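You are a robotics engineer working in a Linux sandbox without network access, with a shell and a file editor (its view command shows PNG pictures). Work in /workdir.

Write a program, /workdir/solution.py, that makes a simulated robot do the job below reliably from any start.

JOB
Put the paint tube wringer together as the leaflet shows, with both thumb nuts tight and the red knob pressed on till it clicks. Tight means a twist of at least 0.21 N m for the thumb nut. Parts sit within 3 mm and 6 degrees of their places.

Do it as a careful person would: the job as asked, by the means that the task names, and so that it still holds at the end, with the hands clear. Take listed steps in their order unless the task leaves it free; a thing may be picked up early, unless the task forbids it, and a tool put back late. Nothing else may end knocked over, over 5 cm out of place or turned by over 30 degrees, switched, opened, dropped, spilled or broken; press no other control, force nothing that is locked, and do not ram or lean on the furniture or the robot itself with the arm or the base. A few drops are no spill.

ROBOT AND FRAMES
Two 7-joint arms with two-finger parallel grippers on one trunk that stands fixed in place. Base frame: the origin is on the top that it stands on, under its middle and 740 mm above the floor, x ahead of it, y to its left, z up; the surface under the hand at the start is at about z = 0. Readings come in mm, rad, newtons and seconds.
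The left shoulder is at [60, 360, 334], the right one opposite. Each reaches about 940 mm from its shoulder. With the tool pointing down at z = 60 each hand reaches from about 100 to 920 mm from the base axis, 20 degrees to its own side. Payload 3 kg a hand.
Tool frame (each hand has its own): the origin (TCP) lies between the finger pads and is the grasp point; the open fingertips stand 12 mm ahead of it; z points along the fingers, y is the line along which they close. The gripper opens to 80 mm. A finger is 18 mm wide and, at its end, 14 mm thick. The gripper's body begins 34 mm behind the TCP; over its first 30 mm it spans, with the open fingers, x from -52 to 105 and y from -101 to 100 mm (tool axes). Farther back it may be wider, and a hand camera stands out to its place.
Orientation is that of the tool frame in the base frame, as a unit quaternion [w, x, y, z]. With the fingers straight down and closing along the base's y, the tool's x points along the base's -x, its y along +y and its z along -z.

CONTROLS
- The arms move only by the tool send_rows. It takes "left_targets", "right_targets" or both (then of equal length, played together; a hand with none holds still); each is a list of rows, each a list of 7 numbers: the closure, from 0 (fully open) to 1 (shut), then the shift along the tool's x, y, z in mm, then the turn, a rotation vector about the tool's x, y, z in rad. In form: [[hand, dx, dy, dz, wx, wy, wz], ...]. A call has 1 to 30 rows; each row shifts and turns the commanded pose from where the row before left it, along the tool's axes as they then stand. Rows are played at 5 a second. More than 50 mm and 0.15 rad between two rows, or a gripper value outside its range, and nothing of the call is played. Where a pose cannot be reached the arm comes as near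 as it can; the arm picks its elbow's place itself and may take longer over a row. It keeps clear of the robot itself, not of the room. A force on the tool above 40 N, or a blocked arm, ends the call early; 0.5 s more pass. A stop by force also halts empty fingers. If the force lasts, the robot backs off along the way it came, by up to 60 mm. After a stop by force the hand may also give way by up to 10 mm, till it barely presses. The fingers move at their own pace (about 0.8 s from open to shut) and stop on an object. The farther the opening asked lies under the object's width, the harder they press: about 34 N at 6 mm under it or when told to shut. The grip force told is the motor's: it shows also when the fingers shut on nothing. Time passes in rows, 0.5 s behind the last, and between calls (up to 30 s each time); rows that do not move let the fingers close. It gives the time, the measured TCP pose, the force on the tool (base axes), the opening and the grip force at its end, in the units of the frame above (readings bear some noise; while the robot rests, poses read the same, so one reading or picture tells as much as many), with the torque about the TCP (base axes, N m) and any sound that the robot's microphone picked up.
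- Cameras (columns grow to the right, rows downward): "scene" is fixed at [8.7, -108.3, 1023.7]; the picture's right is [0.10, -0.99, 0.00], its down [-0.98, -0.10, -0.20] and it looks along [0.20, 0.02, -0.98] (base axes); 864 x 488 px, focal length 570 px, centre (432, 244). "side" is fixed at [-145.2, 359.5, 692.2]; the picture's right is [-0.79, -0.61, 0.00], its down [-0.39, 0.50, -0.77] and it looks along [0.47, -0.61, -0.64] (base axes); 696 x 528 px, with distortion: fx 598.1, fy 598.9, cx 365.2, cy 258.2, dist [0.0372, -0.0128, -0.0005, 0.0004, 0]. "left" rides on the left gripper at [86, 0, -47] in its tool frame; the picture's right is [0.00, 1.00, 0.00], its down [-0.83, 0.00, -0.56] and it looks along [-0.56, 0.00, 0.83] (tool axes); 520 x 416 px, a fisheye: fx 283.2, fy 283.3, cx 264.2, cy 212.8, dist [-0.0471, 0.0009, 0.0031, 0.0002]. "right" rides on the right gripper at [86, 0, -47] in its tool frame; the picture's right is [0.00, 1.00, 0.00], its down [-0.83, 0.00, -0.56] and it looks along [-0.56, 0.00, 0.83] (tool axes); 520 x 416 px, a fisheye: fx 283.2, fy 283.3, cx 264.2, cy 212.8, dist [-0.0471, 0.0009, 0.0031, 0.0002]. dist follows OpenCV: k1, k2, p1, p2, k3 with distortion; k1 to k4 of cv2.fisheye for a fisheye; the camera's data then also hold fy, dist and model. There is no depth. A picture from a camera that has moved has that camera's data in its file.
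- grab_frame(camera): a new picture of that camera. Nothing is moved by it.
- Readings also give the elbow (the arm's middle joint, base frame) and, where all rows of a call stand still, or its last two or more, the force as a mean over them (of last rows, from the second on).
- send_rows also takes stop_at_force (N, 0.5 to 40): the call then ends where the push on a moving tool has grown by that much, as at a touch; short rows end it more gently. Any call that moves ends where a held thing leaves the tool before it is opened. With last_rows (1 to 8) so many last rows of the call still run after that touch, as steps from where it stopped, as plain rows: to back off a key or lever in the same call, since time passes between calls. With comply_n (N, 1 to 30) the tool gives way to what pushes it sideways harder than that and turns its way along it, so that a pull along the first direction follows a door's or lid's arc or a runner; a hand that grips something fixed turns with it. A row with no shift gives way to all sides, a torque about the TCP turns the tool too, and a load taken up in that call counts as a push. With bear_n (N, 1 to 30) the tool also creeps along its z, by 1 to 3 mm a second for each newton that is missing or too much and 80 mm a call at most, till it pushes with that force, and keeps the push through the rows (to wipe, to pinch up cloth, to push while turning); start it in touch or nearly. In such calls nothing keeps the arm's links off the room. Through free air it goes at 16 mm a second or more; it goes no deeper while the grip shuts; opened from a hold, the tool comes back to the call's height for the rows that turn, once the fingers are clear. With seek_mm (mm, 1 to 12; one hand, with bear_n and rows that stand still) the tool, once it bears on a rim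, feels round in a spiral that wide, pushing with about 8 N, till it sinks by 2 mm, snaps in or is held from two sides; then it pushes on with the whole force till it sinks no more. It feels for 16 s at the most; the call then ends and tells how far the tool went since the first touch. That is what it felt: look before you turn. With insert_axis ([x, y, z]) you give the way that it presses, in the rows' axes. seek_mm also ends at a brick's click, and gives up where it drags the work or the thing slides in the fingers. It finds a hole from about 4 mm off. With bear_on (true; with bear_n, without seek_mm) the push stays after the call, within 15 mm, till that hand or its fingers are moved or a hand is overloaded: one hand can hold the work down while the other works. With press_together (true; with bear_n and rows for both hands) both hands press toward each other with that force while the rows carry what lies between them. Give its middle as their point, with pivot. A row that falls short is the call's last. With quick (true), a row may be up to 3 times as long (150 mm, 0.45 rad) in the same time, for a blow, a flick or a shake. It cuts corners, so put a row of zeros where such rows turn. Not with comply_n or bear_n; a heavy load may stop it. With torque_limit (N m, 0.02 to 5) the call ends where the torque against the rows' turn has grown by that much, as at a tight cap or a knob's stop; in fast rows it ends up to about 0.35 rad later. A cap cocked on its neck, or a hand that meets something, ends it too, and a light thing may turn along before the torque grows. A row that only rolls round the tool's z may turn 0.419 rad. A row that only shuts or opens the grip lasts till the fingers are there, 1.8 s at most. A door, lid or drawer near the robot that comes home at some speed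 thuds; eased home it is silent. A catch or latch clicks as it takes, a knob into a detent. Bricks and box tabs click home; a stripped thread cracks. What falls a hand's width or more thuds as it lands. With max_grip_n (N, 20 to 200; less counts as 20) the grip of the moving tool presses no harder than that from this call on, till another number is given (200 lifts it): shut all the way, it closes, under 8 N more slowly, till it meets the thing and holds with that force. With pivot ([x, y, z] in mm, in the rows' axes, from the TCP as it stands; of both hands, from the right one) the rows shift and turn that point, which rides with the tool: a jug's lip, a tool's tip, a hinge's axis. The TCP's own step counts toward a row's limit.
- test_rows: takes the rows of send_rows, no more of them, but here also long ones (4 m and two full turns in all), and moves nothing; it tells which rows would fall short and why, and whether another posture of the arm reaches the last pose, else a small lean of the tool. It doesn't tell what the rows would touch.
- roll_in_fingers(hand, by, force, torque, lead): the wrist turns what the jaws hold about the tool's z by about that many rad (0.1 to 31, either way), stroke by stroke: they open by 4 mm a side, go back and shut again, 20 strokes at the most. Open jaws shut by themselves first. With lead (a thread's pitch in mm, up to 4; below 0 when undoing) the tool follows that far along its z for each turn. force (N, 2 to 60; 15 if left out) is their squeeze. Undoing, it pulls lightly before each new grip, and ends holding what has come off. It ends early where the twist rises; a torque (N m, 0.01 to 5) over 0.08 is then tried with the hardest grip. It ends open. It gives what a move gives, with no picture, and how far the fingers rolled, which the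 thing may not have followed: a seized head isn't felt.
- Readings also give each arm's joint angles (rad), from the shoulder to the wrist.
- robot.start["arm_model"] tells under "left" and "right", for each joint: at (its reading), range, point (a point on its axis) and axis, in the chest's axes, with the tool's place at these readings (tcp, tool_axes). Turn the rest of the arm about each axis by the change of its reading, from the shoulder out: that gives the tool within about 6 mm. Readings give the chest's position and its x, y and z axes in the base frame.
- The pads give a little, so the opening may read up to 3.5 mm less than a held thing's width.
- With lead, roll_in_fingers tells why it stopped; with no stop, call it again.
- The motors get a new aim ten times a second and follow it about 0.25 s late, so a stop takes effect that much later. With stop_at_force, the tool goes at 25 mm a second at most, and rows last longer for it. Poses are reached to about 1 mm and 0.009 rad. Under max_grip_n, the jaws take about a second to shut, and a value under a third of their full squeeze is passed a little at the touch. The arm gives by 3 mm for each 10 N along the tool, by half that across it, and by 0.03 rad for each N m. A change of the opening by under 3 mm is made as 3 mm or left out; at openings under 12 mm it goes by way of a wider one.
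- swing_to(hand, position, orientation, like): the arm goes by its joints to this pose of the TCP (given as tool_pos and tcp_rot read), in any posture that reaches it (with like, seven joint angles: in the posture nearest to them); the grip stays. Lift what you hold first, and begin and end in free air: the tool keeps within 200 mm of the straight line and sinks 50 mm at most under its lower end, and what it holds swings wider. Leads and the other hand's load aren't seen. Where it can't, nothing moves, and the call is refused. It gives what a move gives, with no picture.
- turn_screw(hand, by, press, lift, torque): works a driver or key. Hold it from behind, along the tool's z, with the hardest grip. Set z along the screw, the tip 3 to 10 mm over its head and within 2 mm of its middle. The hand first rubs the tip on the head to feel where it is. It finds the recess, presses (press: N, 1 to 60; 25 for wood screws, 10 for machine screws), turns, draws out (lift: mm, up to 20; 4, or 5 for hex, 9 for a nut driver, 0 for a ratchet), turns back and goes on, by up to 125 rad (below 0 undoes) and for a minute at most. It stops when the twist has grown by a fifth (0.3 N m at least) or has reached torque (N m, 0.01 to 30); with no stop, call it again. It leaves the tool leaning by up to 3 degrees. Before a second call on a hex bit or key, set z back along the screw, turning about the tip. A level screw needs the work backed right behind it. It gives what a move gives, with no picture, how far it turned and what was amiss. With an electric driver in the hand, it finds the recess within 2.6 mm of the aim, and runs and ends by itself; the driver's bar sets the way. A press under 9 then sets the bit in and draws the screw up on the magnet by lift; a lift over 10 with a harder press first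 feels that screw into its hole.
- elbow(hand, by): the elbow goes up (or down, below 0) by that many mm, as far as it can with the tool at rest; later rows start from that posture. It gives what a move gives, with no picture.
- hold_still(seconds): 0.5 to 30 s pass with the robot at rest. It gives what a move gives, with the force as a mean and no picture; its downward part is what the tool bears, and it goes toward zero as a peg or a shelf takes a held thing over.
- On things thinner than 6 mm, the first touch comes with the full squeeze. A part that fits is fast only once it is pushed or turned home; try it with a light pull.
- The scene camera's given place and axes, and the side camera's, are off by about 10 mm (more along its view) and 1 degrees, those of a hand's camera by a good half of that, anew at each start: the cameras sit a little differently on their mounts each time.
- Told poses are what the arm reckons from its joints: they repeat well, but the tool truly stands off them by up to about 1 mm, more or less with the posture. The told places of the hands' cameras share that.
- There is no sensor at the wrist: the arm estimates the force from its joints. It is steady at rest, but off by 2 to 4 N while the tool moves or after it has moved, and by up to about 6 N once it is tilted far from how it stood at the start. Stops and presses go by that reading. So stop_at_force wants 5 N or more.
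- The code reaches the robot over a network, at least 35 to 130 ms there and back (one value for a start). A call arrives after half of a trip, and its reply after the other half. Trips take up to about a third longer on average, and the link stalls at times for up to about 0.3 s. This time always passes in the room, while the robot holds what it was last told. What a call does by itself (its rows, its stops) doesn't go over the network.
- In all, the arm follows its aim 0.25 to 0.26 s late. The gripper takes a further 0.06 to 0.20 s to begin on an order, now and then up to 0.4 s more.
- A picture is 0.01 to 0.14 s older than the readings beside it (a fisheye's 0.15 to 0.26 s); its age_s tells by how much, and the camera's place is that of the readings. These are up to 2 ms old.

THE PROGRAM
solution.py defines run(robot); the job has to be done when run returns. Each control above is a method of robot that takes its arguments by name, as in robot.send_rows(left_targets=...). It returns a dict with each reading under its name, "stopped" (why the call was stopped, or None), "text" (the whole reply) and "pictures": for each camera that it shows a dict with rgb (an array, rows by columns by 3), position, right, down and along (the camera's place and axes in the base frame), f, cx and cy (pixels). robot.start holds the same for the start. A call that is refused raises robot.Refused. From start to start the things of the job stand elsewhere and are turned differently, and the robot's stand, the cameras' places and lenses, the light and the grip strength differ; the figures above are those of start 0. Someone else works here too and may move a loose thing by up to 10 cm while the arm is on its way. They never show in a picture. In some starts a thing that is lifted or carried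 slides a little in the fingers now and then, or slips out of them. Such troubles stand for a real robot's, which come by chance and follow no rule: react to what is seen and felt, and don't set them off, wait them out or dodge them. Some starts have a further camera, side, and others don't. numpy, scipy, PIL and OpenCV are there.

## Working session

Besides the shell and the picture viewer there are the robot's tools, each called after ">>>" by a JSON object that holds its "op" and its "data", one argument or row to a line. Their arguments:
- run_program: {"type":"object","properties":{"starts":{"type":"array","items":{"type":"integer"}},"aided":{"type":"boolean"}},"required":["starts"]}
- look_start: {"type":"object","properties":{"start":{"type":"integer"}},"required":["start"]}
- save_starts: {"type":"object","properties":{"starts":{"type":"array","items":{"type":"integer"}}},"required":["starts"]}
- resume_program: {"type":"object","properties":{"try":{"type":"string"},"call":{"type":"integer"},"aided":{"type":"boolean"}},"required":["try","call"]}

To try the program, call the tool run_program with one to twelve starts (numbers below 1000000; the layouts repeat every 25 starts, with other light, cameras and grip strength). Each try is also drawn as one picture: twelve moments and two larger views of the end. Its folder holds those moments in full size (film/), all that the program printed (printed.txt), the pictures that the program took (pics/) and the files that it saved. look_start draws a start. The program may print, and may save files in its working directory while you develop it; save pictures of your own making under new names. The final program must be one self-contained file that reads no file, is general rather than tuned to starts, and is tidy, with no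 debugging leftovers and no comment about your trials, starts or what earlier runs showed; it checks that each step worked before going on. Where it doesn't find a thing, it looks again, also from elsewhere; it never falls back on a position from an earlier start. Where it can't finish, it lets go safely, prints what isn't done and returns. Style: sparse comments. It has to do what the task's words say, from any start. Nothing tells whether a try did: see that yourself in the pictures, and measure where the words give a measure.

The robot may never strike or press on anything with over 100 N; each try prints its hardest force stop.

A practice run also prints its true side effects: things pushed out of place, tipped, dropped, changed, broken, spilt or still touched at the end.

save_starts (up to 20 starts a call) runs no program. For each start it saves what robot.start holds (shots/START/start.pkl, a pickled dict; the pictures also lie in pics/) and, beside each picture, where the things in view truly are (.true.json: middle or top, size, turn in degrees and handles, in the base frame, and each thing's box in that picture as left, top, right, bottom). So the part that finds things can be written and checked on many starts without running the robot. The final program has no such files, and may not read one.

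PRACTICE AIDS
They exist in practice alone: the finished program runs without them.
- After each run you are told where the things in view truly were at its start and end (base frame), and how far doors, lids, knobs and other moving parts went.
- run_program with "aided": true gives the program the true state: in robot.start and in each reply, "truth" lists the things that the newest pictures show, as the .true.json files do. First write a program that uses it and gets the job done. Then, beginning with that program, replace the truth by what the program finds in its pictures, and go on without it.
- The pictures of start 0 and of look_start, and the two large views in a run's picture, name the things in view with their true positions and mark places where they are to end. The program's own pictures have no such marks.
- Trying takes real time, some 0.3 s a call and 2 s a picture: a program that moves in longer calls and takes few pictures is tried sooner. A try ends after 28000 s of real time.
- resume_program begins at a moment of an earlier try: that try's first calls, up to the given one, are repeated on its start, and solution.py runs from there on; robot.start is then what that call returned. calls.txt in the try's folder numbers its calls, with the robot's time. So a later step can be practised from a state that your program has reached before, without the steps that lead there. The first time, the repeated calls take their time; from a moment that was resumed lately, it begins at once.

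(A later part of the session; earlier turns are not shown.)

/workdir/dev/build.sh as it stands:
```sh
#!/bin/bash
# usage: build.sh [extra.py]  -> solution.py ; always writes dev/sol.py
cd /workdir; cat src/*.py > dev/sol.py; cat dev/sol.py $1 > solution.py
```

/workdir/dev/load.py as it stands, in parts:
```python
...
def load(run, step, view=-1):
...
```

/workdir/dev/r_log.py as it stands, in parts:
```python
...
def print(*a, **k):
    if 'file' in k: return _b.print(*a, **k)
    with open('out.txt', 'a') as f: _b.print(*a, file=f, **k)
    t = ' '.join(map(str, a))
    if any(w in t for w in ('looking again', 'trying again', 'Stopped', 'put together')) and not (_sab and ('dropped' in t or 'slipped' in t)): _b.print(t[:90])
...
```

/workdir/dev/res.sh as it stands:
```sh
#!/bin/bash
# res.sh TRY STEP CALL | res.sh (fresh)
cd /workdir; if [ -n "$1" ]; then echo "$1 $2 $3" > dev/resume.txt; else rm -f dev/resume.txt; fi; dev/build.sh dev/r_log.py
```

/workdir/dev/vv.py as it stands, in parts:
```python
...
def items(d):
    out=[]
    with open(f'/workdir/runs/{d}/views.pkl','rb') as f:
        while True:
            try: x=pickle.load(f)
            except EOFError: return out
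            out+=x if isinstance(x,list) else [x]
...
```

>>> {"op": "resume_program", "data": {
  "try": "061_start6021",
  "call": 417,
  "aided": true
}}

```text
start 6021: the program ran to its end; ended at 1486 s after 353 calls; force stops 0; side effects: none; picture: runs/063_start6021/film.png
truly, at the start (base frame, mm): long axle roller middle [213.0, -277.0, 24.0], turned -21.0 degrees; short axle roller middle [164.0, -248.0, 24.0], turned -21.0 degrees; brass pressure block middle [141.0, -155.0, 9.0], turned 84.0 degrees; brass pressure block middle [355.0, -338.0, 9.0], turned 43.0 degrees; bridge plate middle [241.0, -649.0, 4.0], turned -110.0 degrees; tube guide middle [341.0, -578.0, 8.0], turned 168.0 degrees; thumb nut middle [39.0, -603.0, 8.0], turned 166.0 degrees; thumb nut middle [331.0, -384.0, 8.0], turned -4.0 degrees; red hand knob middle [306.0, -228.0, 29.0], turned 86.0 degrees; wringer leaflet middle [495.0, -486.0, 133.0], turned -89.0 degrees; wheel chock middle [307.0, -215.0, 12.0], turned -94.0 degrees
truly, at the end (base frame, mm): long axle roller middle [260.0, -410.0, 44.0], turned -180.0 degrees; short axle roller middle [260.0, -401.0, 68.0], turned 0.0 degrees; brass pressure block middle [260.0, -355.0, 81.0], turned -90.0 degrees; brass pressure block middle [399.0, -144.0, 9.0], turned -26.0 degrees; bridge plate middle [260.0, -400.0, 95.0], turned -90.0 degrees; tube guide middle [341.0, -578.0, 8.0], turned 168.0 degrees; thumb nut middle [39.0, -603.0, 8.0], turned 166.0 degrees; thumb nut middle [251.0, -121.0, 8.0], turned 25.0 degrees; red hand knob middle [306.0, -228.0, 29.0], turned 86.0 degrees; wringer leaflet middle [495.0, -486.0, 133.0], turned -89.0 degrees; mold board middle [260.0,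 530.0, 45.0], turned -90.0 degrees
the bridge plate is not where it was; looking again
the bridge plate had to be drawn into the open; looking again
```

```bash
cd /workdir && head -70 runs/061_start6021/out.txt; echo ======; cat runs/063_start6021/out.txt; cat runs/061_start6021/printed.txt | head -20
```

```text
#0 #1 #2 #3 #4 #5 leaflet 0.37 [ 400. -489.] 1
#6 #7 #8 #9 right camera fitted, share 0.77 0 [-0.776  5.951 -6.717 -0.002  0.013 -0.004] [ 259.8 -400.    -0. ] 0.18
leaflet 0.72 [ 398. -488.] 1
long roller [(0.81, 212.0, -276.0)]
short roller [(0.82, 163.0, -248.0)]
red knob [(0.77, 306.0, -228.0)]
bridge plate [(0.94, 241.0, -649.0)]
tube guide [(0.85, 341.0, -578.0)]
brass block [(0.89, 355.0, -337.0)]
brass block [(0.81, 139.0, -154.0)]
thumb nut [(0.92, 331.0, -384.0)]
thumb nut [(0.96, 39.0, -604.0)]
[step 0 call 49 cpu 40] hemmed brass block 14.6 []
hemmed thumb nut 22.0 13.2
thumb nut right shift 13.2 at 119.1
#10   above: 0.54 [-0.41 -0.25 -0.    0.    0.    0.  ]
#11   down: 0.31 [-0.14 -0.27  0.53  0.   -0.   -0.  ]
#12   in hand: 0.80/0.81 [-0.1  0.1  0.2] [-0.3 -0.2 -0. ]  put down [ 0.6 -0.4 -0.2] [ 250. -121.    0.]
#13   lies: 0.84 [ 0.91 -0.75  0.01  0.   -0.   -0.  ]
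long roller right direct 11.5 at 172.0
#14   above: 0.85 [ 0.66  0.53 -0.14 -0.   -0.   -0.01]
#15   down: 0.78 [-0.01 -0.11  1.22  0.01  0.    0.  ]
#16   in hand: 0.88/0.89 [ 0.1  0.4 -0.3] [-0.  -0.  -0.1]  frame: 0.71 [0.3 0.4 0.4]
#17   in hand: 0.88/0.88 [ 0.1  0.4 -0.4] [-0.  -0.  -0.1]  frame: 0.70 [0.2 0.4 0.6]
  in: False [ 0.  -0.2 -1.1] [ 1.1 -0.2 -0.7]
#18   seated: 0.86 1 [ 0.4 -0.3 -0.1] 0.4
[step 1 call 129 cpu 67] short roller right direct 10.7 at 225.2
#19   above: 0.88 [ 1.03  0.44  0.1  -0.    0.   -0.  ]
#20   down: 0.73 [-0.14 -0.33  0.32  0.01 -0.   -0.  ]
#21   in hand: 0.58/0.88 [0.9 0.1 5.9] [0.  3.6 0.3]  frame: 0.71 [0.2 0.3 0.2]
#22   in hand: 0.88/0.89 [0.7 0.1 6. ] [0.  3.4 0.3]  frame: 0.69 [-0.1  0.1  0.6]
  in: False [-0.2 -0.  31.2] [-0.7 -0.4 -1. ]
  seek: [-0.4  0.4 19.5] head pan, tilt: [-0.723, 1.075]
  in: False [-0.4  0.4 19.5] [ 0.5  1.  -1.4]
  seek: [-0.4  0.4 19.5] head pan, tilt: [-0.723, 1.075]
  in: False [-0.4  0.4 19.5] [ 0.6  1.1 -1.6]
  seek: [-0.4  0.4 19.5] head pan, tilt: [-0.723, 1.075]
  in: False [-0.4  0.4 19.5] [ 0.4  1.1 -1.6]
  seek: [-0.4  0.4 19.5] head pan, tilt: [-0.723, 1.075]
the short roller does not go in; trying again
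#23   in hand: 0.89/0.89 [0.7 0.1 5.9] [0.  3.4 0.2]  [no way] False R #24   in hand: 0.87/0.88 [0.7 0.1 6.2] [0.  3.5 0.2]  frame: 0.70 [0.  0.3 0.4]
#25   in hand: 0.88/0.89 [0.7 0.  6.3] [0.  3.5 0.2]  frame: 0.69 [0.1 0.3 0.7]
  in: False [ 0.2  0.1 30.1] [-0.7  0.4 -2.5]
  in: False [ 0.2  0.1 30.1] [-0.6  0.4 -2.4]
  seek: [ 0.2  0.1 30.1] head pan, tilt: [-0.723, 1.075]
  in: False [ 0.2  0.1 30.1] [-0.6  0.4 -2.4]
  seek: [ 0.2  0.1 30.1] head pan, tilt: [-0.723, 1.075]
  in: False [ 0.2  0.1 30.1] [-0.7  0.3 -2.5]
  seek: [ 0.1  0.1 30.1] head pan, tilt: [-0.723, 1.075]
the short roller does not go in; trying again
#26   in hand: 0.89/0.90 [0.7 0.  6.2] [0.  3.5 0.2]  [no way] False   [no way] False   [no way] False #27   in hand: 0.89/0.89 [0.7 0.1 6.1] [0.  3.6 0.1]  frame: 0.71 [0.1 0.5 0.3]
#28   in hand: 0.89/0.91 [0.8 0.2 6.1] [0.  3.7 0.1]  frame: 0.73 [0.5 0.3 0.5]
  in: False [-0.1  0.2  0.1] [-0.7 -0.8  3.8]
#29   seated: 0.81 1 [0.4 0.6 1.4] 1.7
[step 2 call 230 cpu 73] brass block right direct 9.9 at 449.7
#30   above: 0.89 [ 1.53 -0.37  0.   -0.   -0.    0.  ]
#31   down: 0.97 [ 0.13 -0.25  0.4  -0.   -0.01  0.01]
#32   in hand: 0.97/0.97 [-0.1  0.3  0.1] [ 0.3 -0.6  0.2]  frame: 0.70 [-0.1 -0.2  0.6]
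#33   in hand: 0.96/0.96 [0.  0.3 0.1] [ 0.8 -0.6  0.3]  frame: 0.65 [-0.1 -0.5  0.4]
  in: False [-0.6 -0.2 -0.1] [-0.1  1.1 -0.2]
#34   seated: 0.91 1 [-0.3 -0.2  0.2] 1.6
[step 3 call 268 cpu 75] brass block right shift 15.1 at 504.9
#35   above: 0.93 [-0.33  0.19  0.   -0.    0.    0.02]
#36   down: 0.96 [ 0.14 -0.03  0.91  0.    0.01 -0.01]
#37   in hand: 0.97/0.98 [-0.2  0.6 -0.4] [-0.1  0.4  0. ]  put down [-0.3  0.1  3.6] [ 400. -146.    0.]
#38   lies: 0.96 [-0.61  0.46  0.01  0.    0.    0.01]
brass block right direct 6.2 at 545.3
#39   above: 0.94 [0.96 0.54 0.01 0.   0.   0.  ]
#40   down: 0.91 [ 0.14 -0.33  0.58 -0.   -0.   -0.01]
#41   in hand: 0.80/0.88 [-3.5  0.1  4.5] [ 0.3 -4.4  0.3]  frame: 0.77 [0.  0.2 0.5]
======
[step 4 call 445 cpu 1] < thud, thud @451> bridge plate right shift 13.9 at 685.0
#0   above: 0.00 [ 6.22 12.9   0.01  0.    0.   -0.19]
#1   above: 0.00 [ 5.75 12.23  0.    0.    0.   -0.21]
#2   above: 0.00 [ 6.59 11.32  0.    0.    0.   -0.18]
the bridge plate is not where it was; looking again
[recover call 465] #3 #4 #5   gone: tube guide 0.38
bridge plate [(0.53, 301.0, -553.0), (0.43, 291.0, -535.0), (0.41, 320.0, -559.0)]
#6 #7 #8   examined [0.44]
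#9 #10 #11   examined [0.32]
tube guide [(0.38, 341.0, -578.0)]
#12 #13 #14   examined [0.38]
#15 #16 #17 #18 #19 #20 bridge plate [(0.73, 244.0, -452.0), (0.73, 280.0, -417.0), (0.74, 281.0, -384.0)]
#21 #22 #23   examined [0.0, 0.39, 0.0, 0.57, 0.35, 0.62]
  examined [0.56, 0.6, 0.6, 0.56, 0.55, 0.64, 0.62, 0.55, 0.41, 0.41, 0.41, 0.42, 0.36, 0.34, 0.41, 0.34, 0.63, 0.61, 0.61, 0.63, 0.7, 0.65, 0.65, 0.7]
tube guide [(0.74, 530.0, -262.0), (0.56, 93.0, -299.0), (0.43, 82.0, -445.0)]
#24 #25 #26   examined [0.08, 0.32, 0.34, 0.06]
  examined [0.13, 0.09, 0.09, 0.13, 0.12, 0.08, 0.08, 0.08, 0.31, 0.35, 0.3, 0.36, 0.2, 0.33, 0.3, 0.42, 0.32, 0.21, 0.0, 0.35, 0.32, 0.29, 0.29, 0.32, 0.16, 0.09, 0.12, 0.16, 0.15, 0.1, 0.12, 0.16]
#27 #28 #29   examined [0.0, 0.0, 0.0, 0.0]
#30 #31 #32   examined [0.0, 0.0, 0.0, 0.0]
#33 #34 #35 #36 #37 #38 tube guide [(0.47, 416.0, -433.0), (0.43, 384.0, -588.0), (0.4, 387.0, -593.0)]
#39 #40 #41   examined [0.0, 0.0, 0.0, 0.0]
#42 #43 #44   examined [0.34, 0.35, 0.37, 0.38]
  examined [0.34, 0.4, 0.41, 0.34, 0.37, 0.4, 0.4, 0.36, 0.38, 0.34, 0.34, 0.33, 0.24, 0.36, 0.35, 0.17, 0.37, 0.34, 0.36, 0.36, 0.32, 0.34, 0.4, 0.34, 0.36, 0.4, 0.41, 0.36, 0.38, 0.4, 0.41, 0.39]
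#45 #46 #47   examined [0.0, 0.0, 0.0, 0.0]
  drag from [ 0.6  0.6 -3.2] [-61. -35.   0.] [2.  0.5 1.2]
  drag to [59.6 34.9 -3. ] [-0.7 -0.3  1.3] stopped in row 2 (right hand): the force on the tool changed by as much as was asked; the commanded pose now lies on the row's line, as far along as the tool got
the bridge plate had to be drawn into the open; looking again
[recover call 685] #48 #49 #50 bridge plate [(0.62, 303.0, -555.0), (0.57, 258.0, -372.0), (0.58, 303.0, -555.0)]
#51 #52 #53   examined [0.42, 0.28, 0.4]
  examined [0.41, 0.88, 0.88, 0.41, 0.5, 0.74, 0.73, 0.5, 0.31, 0.27, 0.23, 0.29, 0.25, 0.27, 0.24, 0.24, 0.44, 0.79, 0.79, 0.44, 0.48, 0.6, 0.6, 0.48]
tube guide []
#54 #55 #56 #57 #58 #59 tube guide [(0.78, 344.0, -573.0), (0.75, 342.0, -579.0), (0.62, 419.0, -980.0)]
#60 #61 #62   examined [0.67, 0.0, 0.0, 0.51]
  examined [0.0, 0.0, 0.0, 0.0, 0.0, 0.0, 0.0, 0.0, 0.18, 0.0, 0.0, 0.3, 0.0, 0.0, 0.0, 0.0, 0.0, 0.0, 0.0, 0.0, 0.06, 0.0, 0.0, 0.16, 0.0, 0.0, 0.0, 0.0, 0.0, 0.0, 0.0, 0.0]
bridge plate right direct 7.2 at 1439.5
#63   above: 0.97 [ 0.23 -0.22 -0.1  -0.    0.   -0.  ]
#64   down: 0.91 [-0.23  0.3   0.02 -0.    0.   -0.  ]
#65   in hand: 0.68/0.93 [0.3 0.4 2.6] [ 0.1 -4.3 -0.1]  frame: 0.69 [0.2 0.7 0.8]
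#66   in hand: 0.92/0.92 [0.4 0.5 2.5] [ 0.3 -4.3 -0.2]  frame: 0.66 [0.7 0.4 0.3]
  in: False [-0.4 -0.   0.3] [-0.1  0.7  7.4]
#67   seated: 0.84 1 [-0.   0.3  0.4] 0.3
the short roller does not go in; trying again
the short roller does not go in; trying again
the right arm was stopped: stopped (right hand): the held thing left the tool; the command
the bridge plate slipped out of the fingers; looking again
no hand can get at the bridge plate; looking again
no hand can get at the bridge plate; looking again
no hand can get at the bridge plate; looking again
no hand can get at the bridge plate; looking again
no hand can get at the bridge plate; looking again
no hand can get at the bridge plate; looking again
no hand can get at the bridge plate; looking again
no hand can get at the bridge plate; looking again
no hand can get at the bridge plate; looking again
no hand can get at the bridge plate; looking again
no hand can get at the bridge plate; looking again
no hand can get at the bridge plate; looking again
no hand can get at the bridge plate; looking again
no hand can get at the bridge plate; looking again
no hand can get at the bridge plate; looking again
no hand can get at the bridge plate; looking again
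```

View /workdir/runs/063_start6021/film.png

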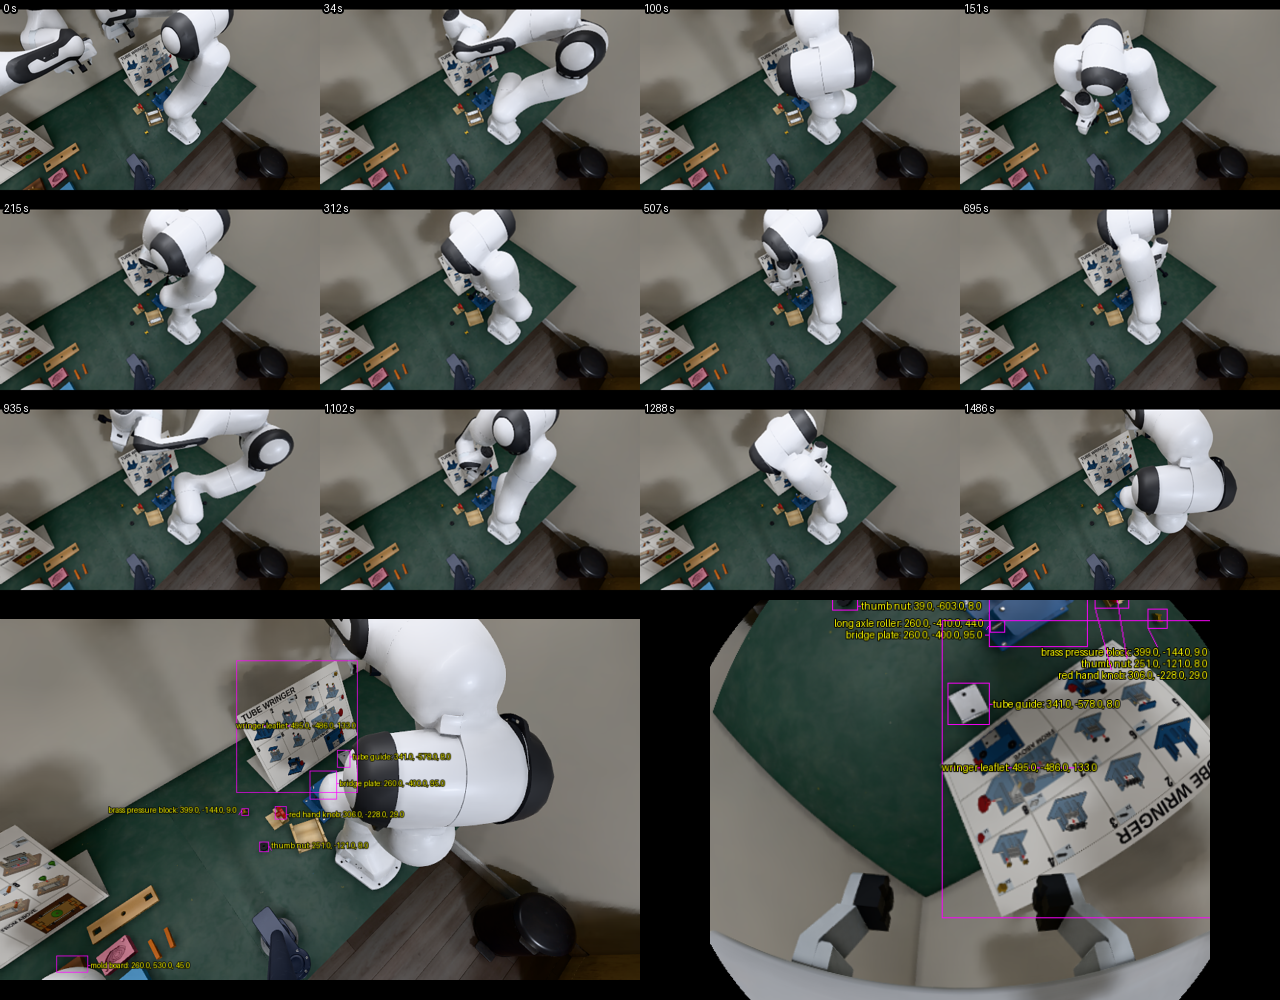

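```bash
cd /workdir && sed -n 70,80p runs/061_start6021/out.txt; python3 - <<'EOF'
import pickle
for run in ('061_start6021','063_start6021'):
    vs=[]
    with open(f'/workdir/runs/{run}/views.pkl','rb') as f:
        while True:
            try: vs.append(pickle.load(f)[1:])
            except EOFError: break
    print(run,len(vs))
    for i,(reply,truth,side,state) in enumerate(vs):
        if (run.startswith('061') and 36<=i<=57) or (run.startswith('063') and (i<8 or i in(47,48,49,50,51,63))):
            print(i,state['call'],[(t['name'][:8],[round(x) for x in t.get('middle',[])]) for t in truth or [] if 'block' in t['name'] or 'bridge' in t['name']])
EOF
sed -n 385,420p runs/061_start6021/calls.txt | tr '\n' ';'
```

```text
#41   in hand: 0.80/0.88 [-3.5  0.1  4.5] [ 0.3 -4.4  0.3]  frame: 0.77 [0.  0.2 0.5]
#42   in hand: 0.91/0.90 [-3.6  0.4  4.4] [-0.2 -4.6  0.3]  frame: 0.78 [0.2 0.4 0.4]
  in: False [ 0.3 -0.4 -0.2] [-1.5 -0.8 -0.2]
#43   seated: 0.96 1 [-0.4  1.   0.3] 3.6
[step 4 call 339 cpu 83] bridge plate right shift 13.9 at 598.1
#44   above: 0.93 [ 0.23 -0.25  0.15 -0.    0.   -0.  ]
#45   down: 0.92 [-0.37  0.05  0.82 -0.   -0.    0.  ]
#46   in hand: 0.96/0.96 [0.1 0.4 0.4] [-0.1  0.  -0.2]  put down [-0.7  0.1 -0.1] [ 200. -621.    0.]
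#47   lies: 0.96 [ 0.93  0.44  0.19 -0.    0.   -0.01]
bridge plate right direct 5.7 at 632.3
#48   above: 0.97 [-0.23 -0.63 -0.02 -0.    0.    0.  ]
061_start6021 111
36 286 [('brass pr', []), ('brass pr', []), ('bridge p', [])]
37 298 [('brass pr', []), ('brass pr', []), ('bridge p', [])]
38 305 [('brass pr', []), ('brass pr', []), ('bridge p', [])]
39 311 [('brass pr', []), ('brass pr', []), ('bridge p', [])]
40 316 [('brass pr', []), ('brass pr', []), ('bridge p', [])]
41 327 [('brass pr', []), ('brass pr', []), ('bridge p', [])]
42 330 [('brass pr', []), ('brass pr', []), ('bridge p', [])]
43 339 [('brass pr', []), ('brass pr', []), ('bridge p', [])]
44 353 [('brass pr', []), ('brass pr', []), ('bridge p', [])]
45 357 [('brass pr', []), ('brass pr', []), ('bridge p', [])]
46 365 [('brass pr', []), ('brass pr', []), ('bridge p', [])]
47 372 [('brass pr', []), ('brass pr', []), ('bridge p', [])]
48 377 [('brass pr', []), ('brass pr', []), ('bridge p', [])]
49 381 [('brass pr', []), ('brass pr', []), ('bridge p', [])]
50 400 [('brass pr', []), ('brass pr', []), ('bridge p', [])]
51 407 [('brass pr', []), ('brass pr', []), ('bridge p', [])]
52 410 [('brass pr', []), ('brass pr', []), ('bridge p', [])]
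53 417 [('brass pr', []), ('brass pr', []), ('bridge p', [])]
54 420 [('brass pr', []), ('brass pr', []), ('bridge p', [])]
55 423 [('brass pr', []), ('brass pr', []), ('bridge p', [])]
56 426 [('brass pr', []), ('brass pr', []), ('bridge p', [])]
57 433 [('brass pr', []), ('brass pr', []), ('bridge p', [])]
063_start6021 68
0 459 [('brass pr', []), ('brass pr', []), ('bridge p', [])]
1 462 [('brass pr', []), ('brass pr', []), ('bridge p', [])]
2 465 [('brass pr', []), ('brass pr', []), ('bridge p', [])]
3 469 [('brass pr', []), ('brass pr', []), ('bridge p', [])]
4 472 [('brass pr', []), ('brass pr', []), ('bridge p', [])]
5 475 [('brass pr', []), ('brass pr', []), ('bridge p', [])]
6 478 [('brass pr', []), ('brass pr', []), ('bridge p', [])]
7 485 [('brass pr', []), ('brass pr', []), ('bridge p', [])]
47 671 [('brass pr', []), ('brass pr', []), ('bridge p', [])]
48 695 [('brass pr', []), ('brass pr', []), ('bridge p', [])]
49 702 [('brass pr', []), ('brass pr', []), ('bridge p', [])]
50 705 [('brass pr', []), ('brass pr', []), ('bridge p', [])]
51 708 [('brass pr', []), ('brass pr', []), ('bridge p', [])]
63 762 [('brass pr', []), ('brass pr', []), ('bridge p', [])]
385 646.6 s send_rows;386 647.8 s swing_to;387 648.8 s swing_to;388 649.8 s swing_to;389 650.9 s swing_to;390 651.7 s swing_to;391 651.8 s test_rows;392 653.2 s swing_to;393 653.3 s test_rows;394 654.9 s swing_to;395 657.0 s swing_to;396 658.1 s hold_still;397 659.0 s send_rows;398 660.0 s send_rows;399 661.1 s hold_still;400 661.1 s grab_frame;401 662.7 s swing_to;402 663.8 s swing_to;403 666.2 s swing_to;404 667.7 s swing_to;405 668.9 s swing_to;406 670.0 s hold_still;407 670.0 s grab_frame;408 674.9 s swing_to;409 676.0 s hold_still;410 676.0 s grab_frame;411 677.7 s swing_to;412 679.4 s swing_to;413 681.0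 s swing_to;414 682.8 s swing_to;415 684.1 s swing_to;416 685.2 s hold_still;417 685.3 s grab_frame;418 688.2 s swing_to;419 689.2 s hold_still;420 689.3 s grab_frame;
```

```bash
cd /workdir && python3 - <<'EOF'
import pickle
for run in ('061_start6021','063_start6021'):
    vs=[]
    with open(f'/workdir/runs/{run}/views.pkl','rb') as f:
        while True:
            try: vs.append(pickle.load(f)[1:])
            except EOFError: break
    print(run,len(vs), vs[0][1][0])
    for i,(reply,truth,side,state) in enumerate(vs):
        if (run.startswith('061') and 36<=i<=57) or (run.startswith('063') and (i<4 or i in(47,48,49,50,51,63))):
            print(i,state['call'],[(t['name'][:8],[round(x) for x in next(v for k,v in t.items() if k.startswith('middle'))]) for t in truth or [] if 'block' in t['name'] or 'bridge' in t['name']])
EOF
```

```text
061_start6021 111 {'name': 'long axle roller', 'centre': [213.0, -277.0, 24.0], 'size': [24.0, 24.0, 118.0], 'yaw': -21.0, 'tilt': 90, 'foot_top_z': [10.0, 38.0]}Traceback (most recent call last):
  File "<stdin>", line 11, in <module>
StopIteration
```

```bash
cd /workdir && python3 - <<'EOF'
import pickle
for run in ('061_start6021','063_start6021'):
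    vs=[]
    with open(f'/workdir/runs/{run}/views.pkl','rb') as f:
        while True:
            try: vs.append(pickle.load(f)[1:])
            except EOFError: break
    print(run,len(vs))
    for i,(reply,truth,side,state) in enumerate(vs):
        if (run.startswith('061') and 36<=i<=57) or (run.startswith('063') and (i<4 or i in(47,48,49,50,51,63))):
            print(i,state['call'],[(t['name'][:8],[round(x) for x in t.get('centre',[])]) for t in truth or [] if 'block' in t['name'] or 'bridge' in t['name']])
EOF
```

```text
061_start6021 111
36 286 [('brass pr', [260, -355, 81]), ('brass pr', [355, -338, 9]), ('bridge p', [241, -649, 4])]
37 298 [('brass pr', [260, -355, 81]), ('brass pr', [400, -147, 54]), ('bridge p', [241, -649, 4])]
38 305 [('brass pr', [260, -355, 81]), ('brass pr', [400, -146, 9]), ('bridge p', [241, -649, 4])]
39 311 [('brass pr', [260, -355, 81]), ('brass pr', [400, -146, 9]), ('bridge p', [241, -649, 4])]
40 316 [('brass pr', [260, -355, 81]), ('brass pr', [400, -146, 9]), ('bridge p', [241, -649, 4])]
41 327 [('brass pr', [260, -355, 81]), ('brass pr', [260, -444, 116]), ('bridge p', [241, -649, 4])]
42 330 [('brass pr', [260, -355, 81]), ('brass pr', [259, -445, 105]), ('bridge p', [241, -649, 4])]
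43 339 [('brass pr', [260, -355, 81]), ('brass pr', [260, -445, 81]), ('bridge p', [241, -649, 4])]
44 353 [('brass pr', [260, -355, 81]), ('brass pr', [260, -445, 81]), ('bridge p', [241, -649, 4])]
45 357 [('brass pr', [260, -355, 81]), ('brass pr', [260, -445, 81]), ('bridge p', [241, -649, 4])]
46 365 [('brass pr', [260, -355, 81]), ('brass pr', [260, -445, 81]), ('bridge p', [201, -621, 49])]
47 372 [('brass pr', [260, -355, 81]), ('brass pr', [260, -445, 81]), ('bridge p', [199, -621, 4])]
48 377 [('brass pr', [260, -355, 81]), ('brass pr', [260, -445, 81]), ('bridge p', [199, -621, 4])]
49 381 [('brass pr', [260, -355, 81]), ('brass pr', [260, -445, 81]), ('bridge p', [199, -621, 4])]
50 400 [('brass pr', [260, -355, 81]), ('brass pr', [260, -445, 81]), ('bridge p', [335, -418, 4])]
51 407 [('brass pr', [260, -355, 81]), ('brass pr', [260, -445, 81]), ('bridge p', [335, -418, 4])]
52 410 [('brass pr', [260, -355, 81]), ('brass pr', [260, -445, 81]), ('bridge p', [335, -418, 4])]
53 417 [('brass pr', [260, -355, 81]), ('brass pr', [260, -445, 81]), ('bridge p', [335, -418, 4])]
54 420 [('brass pr', [260, -355, 81]), ('brass pr', [260, -445, 81]), ('bridge p', [335, -418, 4])]
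55 423 [('brass pr', [260, -355, 81]), ('brass pr', [260, -445, 81]), ('bridge p', [335, -418, 4])]
56 426 [('brass pr', [260, -355, 81]), ('brass pr', [260, -445, 81]), ('bridge p', [335, -418, 4])]
57 433 [('brass pr', [260, -355, 81]), ('brass pr', [260, -445, 81]), ('bridge p', [335, -418, 4])]
063_start6021 68
0 459 [('brass pr', [260, -355, 81]), ('brass pr', [399, -144, 9]), ('bridge p', [301, -556, 17])]
1 462 [('brass pr', [260, -355, 81]), ('brass pr', [399, -144, 9]), ('bridge p', [301, -556, 17])]
2 465 [('brass pr', [260, -355, 81]), ('brass pr', [399, -144, 9]), ('bridge p', [301, -556, 17])]
3 469 [('brass pr', [260, -355, 81]), ('brass pr', [399, -144, 9]), ('bridge p', [301, -556, 17])]
47 671 [('brass pr', [260, -355, 81]), ('brass pr', [399, -144, 9]), ('bridge p', [301, -556, 17])]
48 695 [('brass pr', [260, -355, 81]), ('brass pr', [399, -144, 9]), ('bridge p', [301, -556, 17])]
49 702 [('brass pr', [260, -355, 81]), ('brass pr', [399, -144, 9]), ('bridge p', [301, -556, 17])]
50 705 [('brass pr', [260, -355, 81]), ('brass pr', [399, -144, 9]), ('bridge p', [301, -556, 17])]
51 708 [('brass pr', [260, -355, 81]), ('brass pr', [399, -144, 9]), ('bridge p', [301, -556, 17])]
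63 762 [('brass pr', [260, -355, 81]), ('brass pr', [399, -144, 9]), ('bridge p', [301, -556, 17])]
```

```bash
cd /workdir && cat dev/sabotage.off; echo '{4: [(75, -18, -20)]}' > dev/sabotage.txt && dev/res.sh
```

```text
{i:['swing'] for i in range(9)}
```

>>> {"op": "run_program", "data": {
  "starts": [6046,6071,6096],
  "aided": true
}}

```text
start 6046: the program ran to its end; ended at 2970 s after 1192 calls; force stops 13, the hardest at 40 N; side effects: none; picture: runs/064_start6046/film.png
truly, at the start (base frame, mm): long axle roller middle [213.0, -277.0, 24.0], turned -21.0 degrees; short axle roller middle [164.0, -248.0, 24.0], turned -21.0 degrees; brass pressure block middle [141.0, -155.0, 9.0], turned 84.0 degrees; brass pressure block middle [355.0, -338.0, 9.0], turned 43.0 degrees; bridge plate middle [241.0, -649.0, 4.0], turned -110.0 degrees; tube guide middle [341.0, -578.0, 8.0], turned 168.0 degrees; thumb nut middle [39.0, -603.0, 8.0], turned 166.0 degrees; thumb nut middle [331.0, -384.0, 8.0], turned -4.0 degrees; red hand knob middle [306.0, -228.0, 29.0], turned 86.0 degrees; wringer leaflet middle [495.0, -486.0, 133.0], turned -89.0 degrees; wheel chock middle [307.0, -215.0, 12.0], turned -94.0 degrees
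truly, at the end (base frame, mm): long axle roller middle [260.0, -410.0, 44.0], turned 180.0 degrees; short axle roller middle [260.0, -401.0, 67.0], turned -180.0 degrees; brass pressure block middle [260.0, -355.0, 81.0], turned -90.0 degrees; brass pressure block middle [260.0, -445.0, 81.0], turned -90.0 degrees; bridge plate middle [366.0, -451.0, 4.0], turned -91.0 degrees; tube guide middle [341.0, -578.0, 8.0], turned 168.0 degrees; thumb nut middle [39.0, -603.0, 8.0], turned 166.0 degrees; thumb nut middle [250.0, -121.0, 8.0], turned -4.0 degrees; red hand knob middle [306.0, -228.0, 29.0], turned 86.0 degrees; wringer leaflet middle [495.0, -486.0, 133.0], turned -89.0 degrees; mold board middle [260.0, 530.0, 45.0], turned -90.0 degrees
the bridge plate had to be drawn into the open; looking again
the bridge plate had to be drawn into the open; looking again
the bridge plate had to be drawn into the open; looking again
the bridge plate had to be drawn into the open; looking again
the bridge plate had to be drawn into the open; looking again
the bridge plate had to be drawn into the open; looking again
the bridge plate had to be drawn into the open; looking again
the bridge plate had to be drawn into the open; looking again
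the bridge plate had to be drawn into the open; looking again
the bridge plate had to be drawn into the open; looking again
the bridge plate had to be drawn into the open; looking again
the bridge plate had to be drawn into the open; looking again
the bridge plate had to be drawn into the open; looking again
the bridge plate had to be drawn into the open; looking again
the bridge plate had to be drawn into the open; looking again
the bridge plate had to be drawn into the open; looking again
the bridge plate had to be drawn into the open; looking again
the bridge plate had to be drawn into the open; looking again
the bridge plate had to be drawn into the open; looking again
Stopped, since the bridge plate could not be mounted. Not done: bridge plate, thumb nut, t

start 6071: the program ran to its end; ended at 2903 s after 1143 calls; force stops 11, the hardest at 40 N; side effects: none; picture: runs/064_start6071/film.png
truly, at the start (base frame, mm): long axle roller middle [213.0, -277.0, 24.0], turned -21.0 degrees; short axle roller middle [164.0, -248.0, 24.0], turned -21.0 degrees; brass pressure block middle [141.0, -155.0, 9.0], turned 84.0 degrees; brass pressure block middle [355.0, -338.0, 9.0], turned 43.0 degrees; bridge plate middle [241.0, -649.0, 4.0], turned -110.0 degrees; tube guide middle [341.0, -578.0, 8.0], turned 168.0 degrees; thumb nut middle [39.0, -603.0, 8.0], turned 166.0 degrees; thumb nut middle [331.0, -384.0, 8.0], turned -4.0 degrees; red hand knob middle [306.0, -228.0, 29.0], turned 86.0 degrees; wringer leaflet middle [495.0, -486.0, 133.0], turned -89.0 degrees
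truly, at the end (base frame, mm): long axle roller middle [260.0, -410.0, 44.0], turned 0.0 degrees; short axle roller middle [260.0, -399.0, 68.0], turned 180.0 degrees; brass pressure block middle [260.0, -355.0, 81.0], turned 90.0 degrees; brass pressure block middle [260.0, -445.0, 81.0], turned 90.0 degrees; bridge plate middle [348.0, -513.0, 4.0], turned -90.0 degrees; tube guide middle [301.0, -619.0, 8.0], turned 152.0 degrees; thumb nut middle [39.0, -603.0, 8.0], turned 166.0 degrees; thumb nut middle [401.0, -144.0, 8.0], turned -64.0 degrees; red hand knob middle [306.0, -228.0, 29.0], turned 86.0 degrees; wringer leaflet middle [495.0, -486.0, 133.0], turned -89.0 degrees; mold board middle [260.0, 530.0, 45.0], turned -90.0 degrees
the bridge plate had to be drawn into the open; looking again
the bridge plate had to be drawn into the open; looking again
the bridge plate had to be drawn into the open; looking again
the bridge plate had to be drawn into the open; looking again
the bridge plate had to be drawn into the open; looking again
the bridge plate had to be drawn into the open; looking again
the bridge plate had to be drawn into the open; looking again
the bridge plate had to be drawn into the open; looking again
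the bridge plate had to be drawn into the open; looking again
the bridge plate had to be drawn into the open; looking again
the bridge plate had to be drawn into the open; looking again
the bridge plate had to be drawn into the open; looking again
the bridge plate had to be drawn into the open; looking again
the bridge plate had to be drawn into the open; looking again
the bridge plate had to be drawn into the open; looking again
the bridge plate had to be drawn into the open; looking again
the bridge plate had to be drawn into the open; looking again
the bridge plate had to be drawn into the open; looking again
Stopped, since the bridge plate could not be mounted. Not done: bridge plate, thumb nut, t

start 6096: the program ran to its end; ended at 2953 s after 1166 calls; force stops 11, the hardest at 40 N; side effects: none; picture: runs/064_start6096/film.png
truly, at the start (base frame, mm): long axle roller middle [213.0, -277.0, 24.0], turned -21.0 degrees; short axle roller middle [164.0, -248.0, 24.0], turned -21.0 degrees; brass pressure block middle [141.0, -155.0, 9.0], turned 84.0 degrees; brass pressure block middle [355.0, -338.0, 9.0], turned 43.0 degrees; bridge plate middle [241.0, -649.0, 4.0], turned -110.0 degrees; tube guide middle [341.0, -578.0, 8.0], turned 168.0 degrees; thumb nut middle [39.0, -603.0, 8.0], turned 166.0 degrees; thumb nut middle [331.0, -384.0, 8.0], turned -4.0 degrees; red hand knob middle [306.0, -228.0, 29.0], turned 86.0 degrees; wringer leaflet middle [495.0, -486.0, 133.0], turned -89.0 degrees; wheel chock middle [307.0, -215.0, 12.0], turned -94.0 degrees
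truly, at the end (base frame, mm): long axle roller middle [260.0, -409.0, 44.0], turned 0.0 degrees; short axle roller middle [260.0, -399.0, 67.0], turned 180.0 degrees; brass pressure block middle [260.0, -355.0, 81.0], turned 90.0 degrees; brass pressure block middle [260.0, -445.0, 81.0], turned 91.0 degrees; bridge plate middle [353.0, -487.0, 4.0], turned -87.0 degrees; tube guide middle [341.0, -578.0, 8.0], turned 168.0 degrees; thumb nut middle [39.0, -603.0, 8.0], turned 166.0 degrees; thumb nut middle [401.0, -142.0, 8.0], turned -66.0 degrees; red hand knob middle [306.0, -228.0, 29.0], turned 86.0 degrees; wringer leaflet middle [495.0, -486.0, 133.0], turned -89.0 degrees; mold board middle [260.0, 530.0, 45.0], turned -90.0 degrees
the right arm found no way; trying again
the bridge plate had to be drawn into the open; looking again
the bridge plate had to be drawn into the open; looking again
the bridge plate had to be drawn into the open; looking again
the bridge plate had to be drawn into the open; looking again
the bridge plate had to be drawn into the open; looking again
the bridge plate had to be drawn into the open; looking again
the bridge plate had to be drawn into the open; looking again
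the bridge plate had to be drawn into the open; looking again
the bridge plate had to be drawn into the open; looking again
the bridge plate had to be drawn into the open; looking again
the bridge plate had to be drawn into the open; looking again
the bridge plate had to be drawn into the open; looking again
the bridge plate had to be drawn into the open; looking again
the bridge plate had to be drawn into the open; looking again
the bridge plate had to be drawn into the open; looking again
the bridge plate had to be drawn into the open; looking again
the bridge plate had to be drawn into the open; looking again
the bridge plate had to be drawn into the open; looking again
the bridge plate had to be drawn into the open; looking again
Stopped, since the bridge plate could not be mounted. Not done: bridge plate, thumb nut, t
```

```bash
cd /workdir && rm dev/sabotage.txt; for s in 6046 6071 6096; do echo == $s; grep -A200 "dropped on purpose" runs/064_start$s/out.txt | grep -E "drag|dropped|bridge plate \[" | cut -c1-170 | head -24; done
```

```text
== 6046
  [no way] False   [no way] False < thud @350> [dropped on purpose at [ 334. -416.  122.] ] #44 the bridge plate slipped out of the fingers; looking again
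[recover call 355] #45 #46 #47 bridge plate [(0.88, 334.0, -418.0), (0.82, 334.0, -418.0), (0.47, 279.0, -377.0)]
  drag from [0.1 0.1 1.8] [ 12. -69.   0.] [-0.3  0.6  0.4]
  drag to [-11.8  66.4   1.6] [-1.8 -0.5  2.4] stopped in row 2 (right hand): the force on the tool passed its limit at 40 N (the readings are from after the stop); the c
[recover call 393] #51 #52 #53 bridge plate [(0.87, 333.0, -420.0), (0.82, 333.0, -420.0), (0.51, 274.0, -464.0)]
  drag from [-0.1 -0.2  2.7] [ 12. -69.   0.] [0.4 0.5 2.8]
  drag to [-8.5 49.5  2.8] [-0.1  1.5  2. ] stopped in row 6 (right hand): the force on the tool passed its limit at 40 N (the readings are from after the stop); the comm
[recover call 432] #57 #58 #59 bridge plate [(0.97, 337.0, -435.0), (0.9, 337.0, -435.0), (0.49, 257.0, -449.0)]
  drag from [-0.5  0.5  0.4] [ 12. -33.   0.] [0.1 0.2 1.4]
  drag to [-0.5  0.6  0.3] [-1.4  5.1 10.8] None
[recover call 472] #63 #64 #65 bridge plate [(0.99, 350.0, -470.0), (0.92, 350.0, -470.0), (0.48, 267.0, -453.0)]
  drag from [ 0.3 -0.2  1.7] [ 0. 35.  0.] [-2.   1.5  6.1]
  drag to [ 0.6 -2.2  1.6] [-0.5 -4.2  8.9] None
[recover call 522] #69 #70 #71 bridge plate [(0.97, 349.0, -438.0), (0.89, 349.0, -438.0), (0.54, 416.0, -397.0)]
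  drag from [0.5 0.2 0.2] [  6. -34.   0.] [-0.9  2.6  1.9]
  drag to [-5.8 30.8  0.3] [0.4 0.6 2.1] stopped in row 3 (right hand): the force on the tool passed its limit at 40 N (the readings are from after the stop); the command
[recover call 566] #75 #76 #77 bridge plate [(0.96, 350.0, -443.0), (0.89, 350.0, -443.0), (0.55, 416.0, -398.0)]
  drag from [ 0.1 -0.7  1.9] [  0. -35.   0.] [-0.2  0.1  4.4]
  drag to [-0.7 27.   2. ] [ 0.2  1.2 -0.2] stopped in row 3 (right hand): the force on the tool passed its limit at 40 N (the readings are from after the stop); the comm
[recover call 611] #81 #82 #83 bridge plate [(0.97, 350.0, -446.0), (0.88, 350.0, -446.0), (0.54, 415.0, -399.0)]
  drag from [-0.  -0.8  1.8] [  0. -35.   0.] [-0.4 -0.2  0.9]
  drag to [-0.4 -0.1  1.5] [-0.4  1.9  8. ] None
[recover call 654] #87 #88 #89 bridge plate [(0.98, 348.0, -480.0), (0.91, 348.0, -480.0), (0.52, 280.0, -456.0)]
  drag from [0.2 0.5 0.5] [ 6. 34.  0.] [0.  2.3 1.9]
== 6071
  [no way] False   [no way] False < thud @330> [dropped on purpose at [ 335. -416.  122.] ] #43 the bridge plate slipped out of the fingers; looking again
[recover call 335] #44 #45 #46 bridge plate [(0.93, 335.0, -419.0), (0.87, 335.0, -419.0), (0.52, 236.0, -405.0)]
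  drag from [-0.4 -0.6  0.9] [ 12. -69.   0.] [1.4 0.3 2.7]
  drag to [0.3 0.3 1. ] [-0.5  2.4  7.9] None
[recover call 377] #50 #51 #52 bridge plate [(0.96, 348.0, -488.0), (0.89, 348.0, -488.0), (0.48, 294.0, -377.0)]
  drag from [0.3 0.2 0. ] [ 0. 35.  0.] [1.1 0.6 2. ]
  drag to [ 0.5 -5.6  0. ] [ 1.7 -0.4  1.4] stopped in row 8 (right hand): the force on the tool passed its limit at 40 N (the readings are from after the stop); the comm
[recover call 425] #56 #57 #58 bridge plate [(0.97, 349.0, -468.0), (0.9, 349.0, -468.0), (0.47, 294.0, -376.0)]
  drag from [-0.3  0.2  2.4] [ 0. 35.  0.] [ 0.9 -0.8  3.2]
  drag to [-0.1  0.3  2.3] [ 1.1 -2.4  9.7] None
[recover call 471] #62 #63 #64 bridge plate [(0.97, 349.0, -436.0), (0.9, 349.0, -436.0), (0.43, 300.0, -415.0)]
  drag from [ 0.1  0.2 -0.1] [  0. -35.   0.] [ 0.9 -1.2  2.1]
  drag to [-0.1  0.4 -0.1] [2.1 2.3 8.6] None
[recover call 518] #68 #69 #70 bridge plate [(1.0, 349.0, -472.0), (0.92, 349.0, -472.0), (0.46, 295.0, -376.0)]
  drag from [-0.4  0.2  1.7] [  0. -70.   0.] [2.  0.9 2.8]
  drag to [-0.3 63.9  0.9] [1.2 0.4 2. ] stopped in row 3 (right hand): the force on the tool passed its limit at 40 N (the readings are from after the stop); the command
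[recover call 591] #78 #79 #80 bridge plate [(0.96, 350.0, -474.0), (0.89, 350.0, -474.0), (0.43, 417.0, -567.0)]
  drag from [ 0.3 -0.2  0.1] [  0. -70.   0.] [ 1.2 -0.3  1.9]
  drag to [ 1.6  0.2 -0.3] [1.8 2.8 9.9] None
[recover call 638] #84 #85 #86 bridge plate [(0.93, 351.0, -545.0), (0.87, 351.0, -545.0), (0.42, 417.0, -568.0)]
  drag from [-0.2  0.1  1.1] [ 0. 70.  0.] [ 0.9 -0.7  3. ]
  drag to [ 0.2 -0.5  0.9] [1.2 0.  8.8] None
[recover call 667] #90 #91 #92 bridge plate [(0.94, 352.0, -482.0), (0.88, 352.0, -482.0), (0.46, 419.0, -568.0)]
  drag from [-0.1 -0.1  2.3] [ 12. -69.   0.] [1.  0.1 4.2]
== 6096
#40   in hand: 0.96/0.96 [-0.   0.2  0.1] [-0.4  0.1  0. ]< thud @315> [dropped on purpose at [ 334. -417.  122.] ] #41 the bridge plate slipped out of the fingers; looki
[recover call 320] #42 #43 #44 bridge plate [(0.95, 335.0, -419.0), (0.88, 335.0, -419.0), (0.49, 283.0, -379.0)]
  drag from [-0.5 -0.7  0.2] [ 24. -66.   0.] [-0.1 -0.8  1.6]
  drag to [-0.4  1.5  0.2] [-1.   4.2  8.4] None
[recover call 363] #48 #49 #50 bridge plate [(1.0, 359.0, -482.0), (0.92, 359.0, -482.0), (0.55, 415.0, -398.0)]
  drag from [-0.2 -0.1 -0.1] [ 0. 35.  0.] [ 0.1 -0.2  0.7]
  drag to [-0.1 -0.4  0. ] [ 0.7 -3.4  7.1] None
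[recover call 411] #54 #55 #56 bridge plate [(0.99, 358.0, -449.0), (0.91, 358.0, -449.0), (0.49, 295.0, -376.0)]
  drag from [-0.2  0.3  0.3] [ -6. -34.   0.] [-0.2  0.5  1.6]
  drag to [0.3 0.4 0.1] [-0.2  3.2  8.3] None
[recover call 456] #60 #61 #62 bridge plate [(0.97, 353.0, -484.0), (0.91, 353.0, -484.0), (0.48, 275.0, -377.0)]
  drag from [-0.  -0.1  1.2] [ 6. 34.  0.] [0.3 0.5 0.8]
  drag to [ -4.1 -30.2   1.2] [2.  0.  0.7] stopped in row 3 (right hand): the force on the tool changed by as much as was asked; the commanded pose now lies on the row's
[recover call 501] #66 #67 #68 bridge plate [(1.0, 355.0, -476.0), (0.92, 355.0, -476.0), (0.51, 415.0, -399.0)]
  drag from [0.  0.  0.2] [-6. 34.  0.] [ 0.2 -1.5  2.1]
  drag to [  5.4 -33.1   0.1] [ 1.2  1.  -0.6] stopped in row 2 (right hand): the force on the tool changed by as much as was asked; the commanded pose now lies on the ro
[recover call 550] #72 #73 #74 bridge plate [(1.0, 354.0, -470.0), (0.92, 354.0, -470.0), (0.47, 297.0, -377.0)]
  drag from [ 0.5 -0.3  2.7] [ 0. 35.  0.] [ 0.9 -0.4  1.3]
  drag to [ -0.  -20.8   2.7] [ 1.4 -0.8  0.6] stopped in row 5 (right hand): the force on the tool changed by as much as was asked; the commanded pose now lies on the ro
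[recover call 594] #78 #79 #80 bridge plate [(0.99, 353.0, -459.0), (0.92, 353.0, -459.0), (0.49, 295.0, -376.0)]
  drag from [-0.7 -0.5  1.2] [  6. -34.   0.] [1.2 0.1 0.3]
  drag to [0.4 0.4 1.1] [-0.2  2.8 12. ] None
[recover call 645] #84 #85 #86 bridge plate [(0.97, 360.0, -491.0), (0.89, 360.0, -491.0), (0.5, 276.0, -376.0)]
  drag from [-0.7  0.1  0.1] [-6. 34.  0.] [0.2 0.2 2.5]
```

```bash
cd /workdir && cat src/d_arm.py
```

```text
# ---------------------------------------------------------------- arm control

class Arm:
    def __init__(self, robot, side):
        self.robot, self.side = robot, side
        self.chain = Chain(robot.start, side)
        self.lens = np.eye(4)
        self.calibrated = False
        self.parked = np.eye(4)
        self.closure = 0.0
        self.held = self.in_hand = self.as_taken = self.held_width = None
        self.way_out = []
        self.clicked = False
        self.read(robot.start)

    def read(self, reply):
        self.reply = reply
        w, x, y, z = reply[self.side + '_tcp_rot']
        self.tool = pose(reply[self.side + '_tool_pos'], Rotation.from_quat([x, y, z, w]).as_matrix())
        self.q = np.array(reply[self.side + '_joint angles'])
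        self.width = reply[self.side + '_gripper_width']
        self.force = np.array(reply[self.side + '_wrist_force'])
        heard = reply.get('text', '').partition('heard:')[2].partition('\n')[0]
        self.clicked |= 'click' in heard or 'snap' in heard
        return reply['stopped']

    def rows(self, waypoints, speed):
        rows, at = [], self.tool
        for target in waypoints:
            distance, angle = apart(at, target)
            n = max(1, int(np.ceil(max(distance / (speed / 5), angle / min(8, speed / 10)))))
            for i in range(n):
                step = inverse(between(at, target, i / n)) @ between(at, target, (i + 1) / n)
                rows.append([self.closure, *step[:3, 3].tolist(), *rotvec(step[:3, :3]).tolist()])
            at = target
        return rows

    def play(self, rows, **options):
        for i in range(0, len(rows), 30):
            if self.read(self.robot.send_rows(**{self.side + '_targets': rows[i:i + 30]}, **options)):
                break
        return self.reply['stopped']

    def still(self, count=1):
        return [[self.closure] + [0.0] * 6] * count

    def move(self, *waypoints, speed=100, **options):
        return self.play(self.rows(waypoints, speed) + self.still(), **options)

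    def feel_to(self, target):
        """Goes on gently, and fails at a touch well short of the target."""
        self.way_out.append(self.tool)
        back = np.eye(4) if self.held else stand_off(target, self.tool)
        detour = [back @ self.tool, back @ target] if np.linalg.norm(back[:3, 3]) > 2 else []
        if self.move(*detour, target, speed=50, stop_at_force=8) and apart(self.tool, target)[0] > 2.5:
            raise Failed(f'the {self.side} hand met something on its way')

    def back_out(self):
        if self.way_out and not self.held:
            back = stand_off(self.tool, self.way_out[-1])
            if np.linalg.norm(back[:3, 3]) > 2:
                self.way_out = [back @ tool for tool in self.way_out + [self.tool]]
        while self.way_out:
            target = self.way_out.pop()
            if self.move(target, speed=50, stop_at_force=15):
                self.move(target, speed=25, stop_at_force=25)
            elif not self.held and apart(self.tool, target)[0] > 5:
                # At the edge of its reach the hand gets on by turning away from the wrist's limit.
                relief = spin(EZ, 10 * np.sign((self.chain.low + self.chain.high)[6] / 2 - self.q[6]))
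                self.move(pose(target[:3, 3], self.tool[:3, :3]) @ relief, speed=25, stop_at_force=15)

    def settle_at(self, target, speed, tolerance):
        for attempt in range(5):
            if self.move(target, speed=speed):
                raise Failed(f'the {self.side} hand was stopped: {self.reply["stopped"]}')
            if max(apart(self.tool, target)) < tolerance + 0.1 * attempt:
                return
        if max(apart(self.tool, target)) > 2:
            raise Failed(f'the {self.side} hand cannot reach its pose')

    def can_follow(self, waypoints):
        text = self.robot.test_rows(**{self.side + '_targets': self.rows(waypoints, 100)[:30]})['text']
        return 'would fall short' not in text

    def open_to(self, width, **options):
        self.closure = float(np.clip(1 - width / 80, 0, 1))
        self.play(self.still(), **options)

    def press(self, way, force, seek):
        self.play(self.still(10), bear_n=force, seek_mm=seek, insert_axis=(way @ self.tool[:3, :3]).tolist())

    def roll(self, **options):
        """Turns what is between the fingers clockwise, and tells whether the torque asked for was reached."""
        stopped = self.read(self.robot.roll_in_fingers(hand=self.side, **options))
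        self.closure = 1 - self.width / 80
        self.way_out = [pose(tool[:3, 3], self.tool[:3, :3]) for tool in self.way_out]
        print('  roll:', options, self.tool[:3, 3], self.q[4:], self.reply.get('fingers rolled'), stopped)  # dbg
        return 'torque asked for' in str(stopped)

    def swing(self, q, target=None):
        """Goes straight in joint space, in hops short enough for the arm to make no detour. Tells if it got there."""
        chain, line = self.chain, np.linspace(self.q, q, 11)
        track = chain.forward(line)[:, :3, 3]
        bulge = np.linalg.norm(track - np.linspace(track[0], track[-1], 11), axis=1).max()
        if bulge < 100 and track[:, 2].min() > min(track[0, 2], track[-1, 2]) - 25:
            goal = chain.forward(q) if target is None else target
            x, y, z, w = Rotation.from_matrix(goal[:3, :3]).as_quat().tolist()
            try:
                if self.read(self.robot.swing_to(hand=self.side, position=goal[:3, 3].tolist(),
                                                 orientation=[w, x, y, z], like=q.tolist())):
                    raise Failed(f'the {self.side} arm was stopped: {self.reply["stopped"]}')
                reached, wanted = chain.balls(chain.links(np.array([self.q, q])))
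                return np.linalg.norm(reached - wanted, axis=1).max() < 60
            except self.robot.Refused:
                if np.abs(q - self.q).max() < 0.3:
                    return False
        return self.swing(line[5]) and self.swing(q, target)

    def links(self):
        upper = self.chain.ball_link > 0
        return Boxes(poses=pose(self.chain.balls(self.chain.links(self.q))[upper]),
                     halves=np.outer(self.chain.ball_radius[upper], [0.85] * 3))
```

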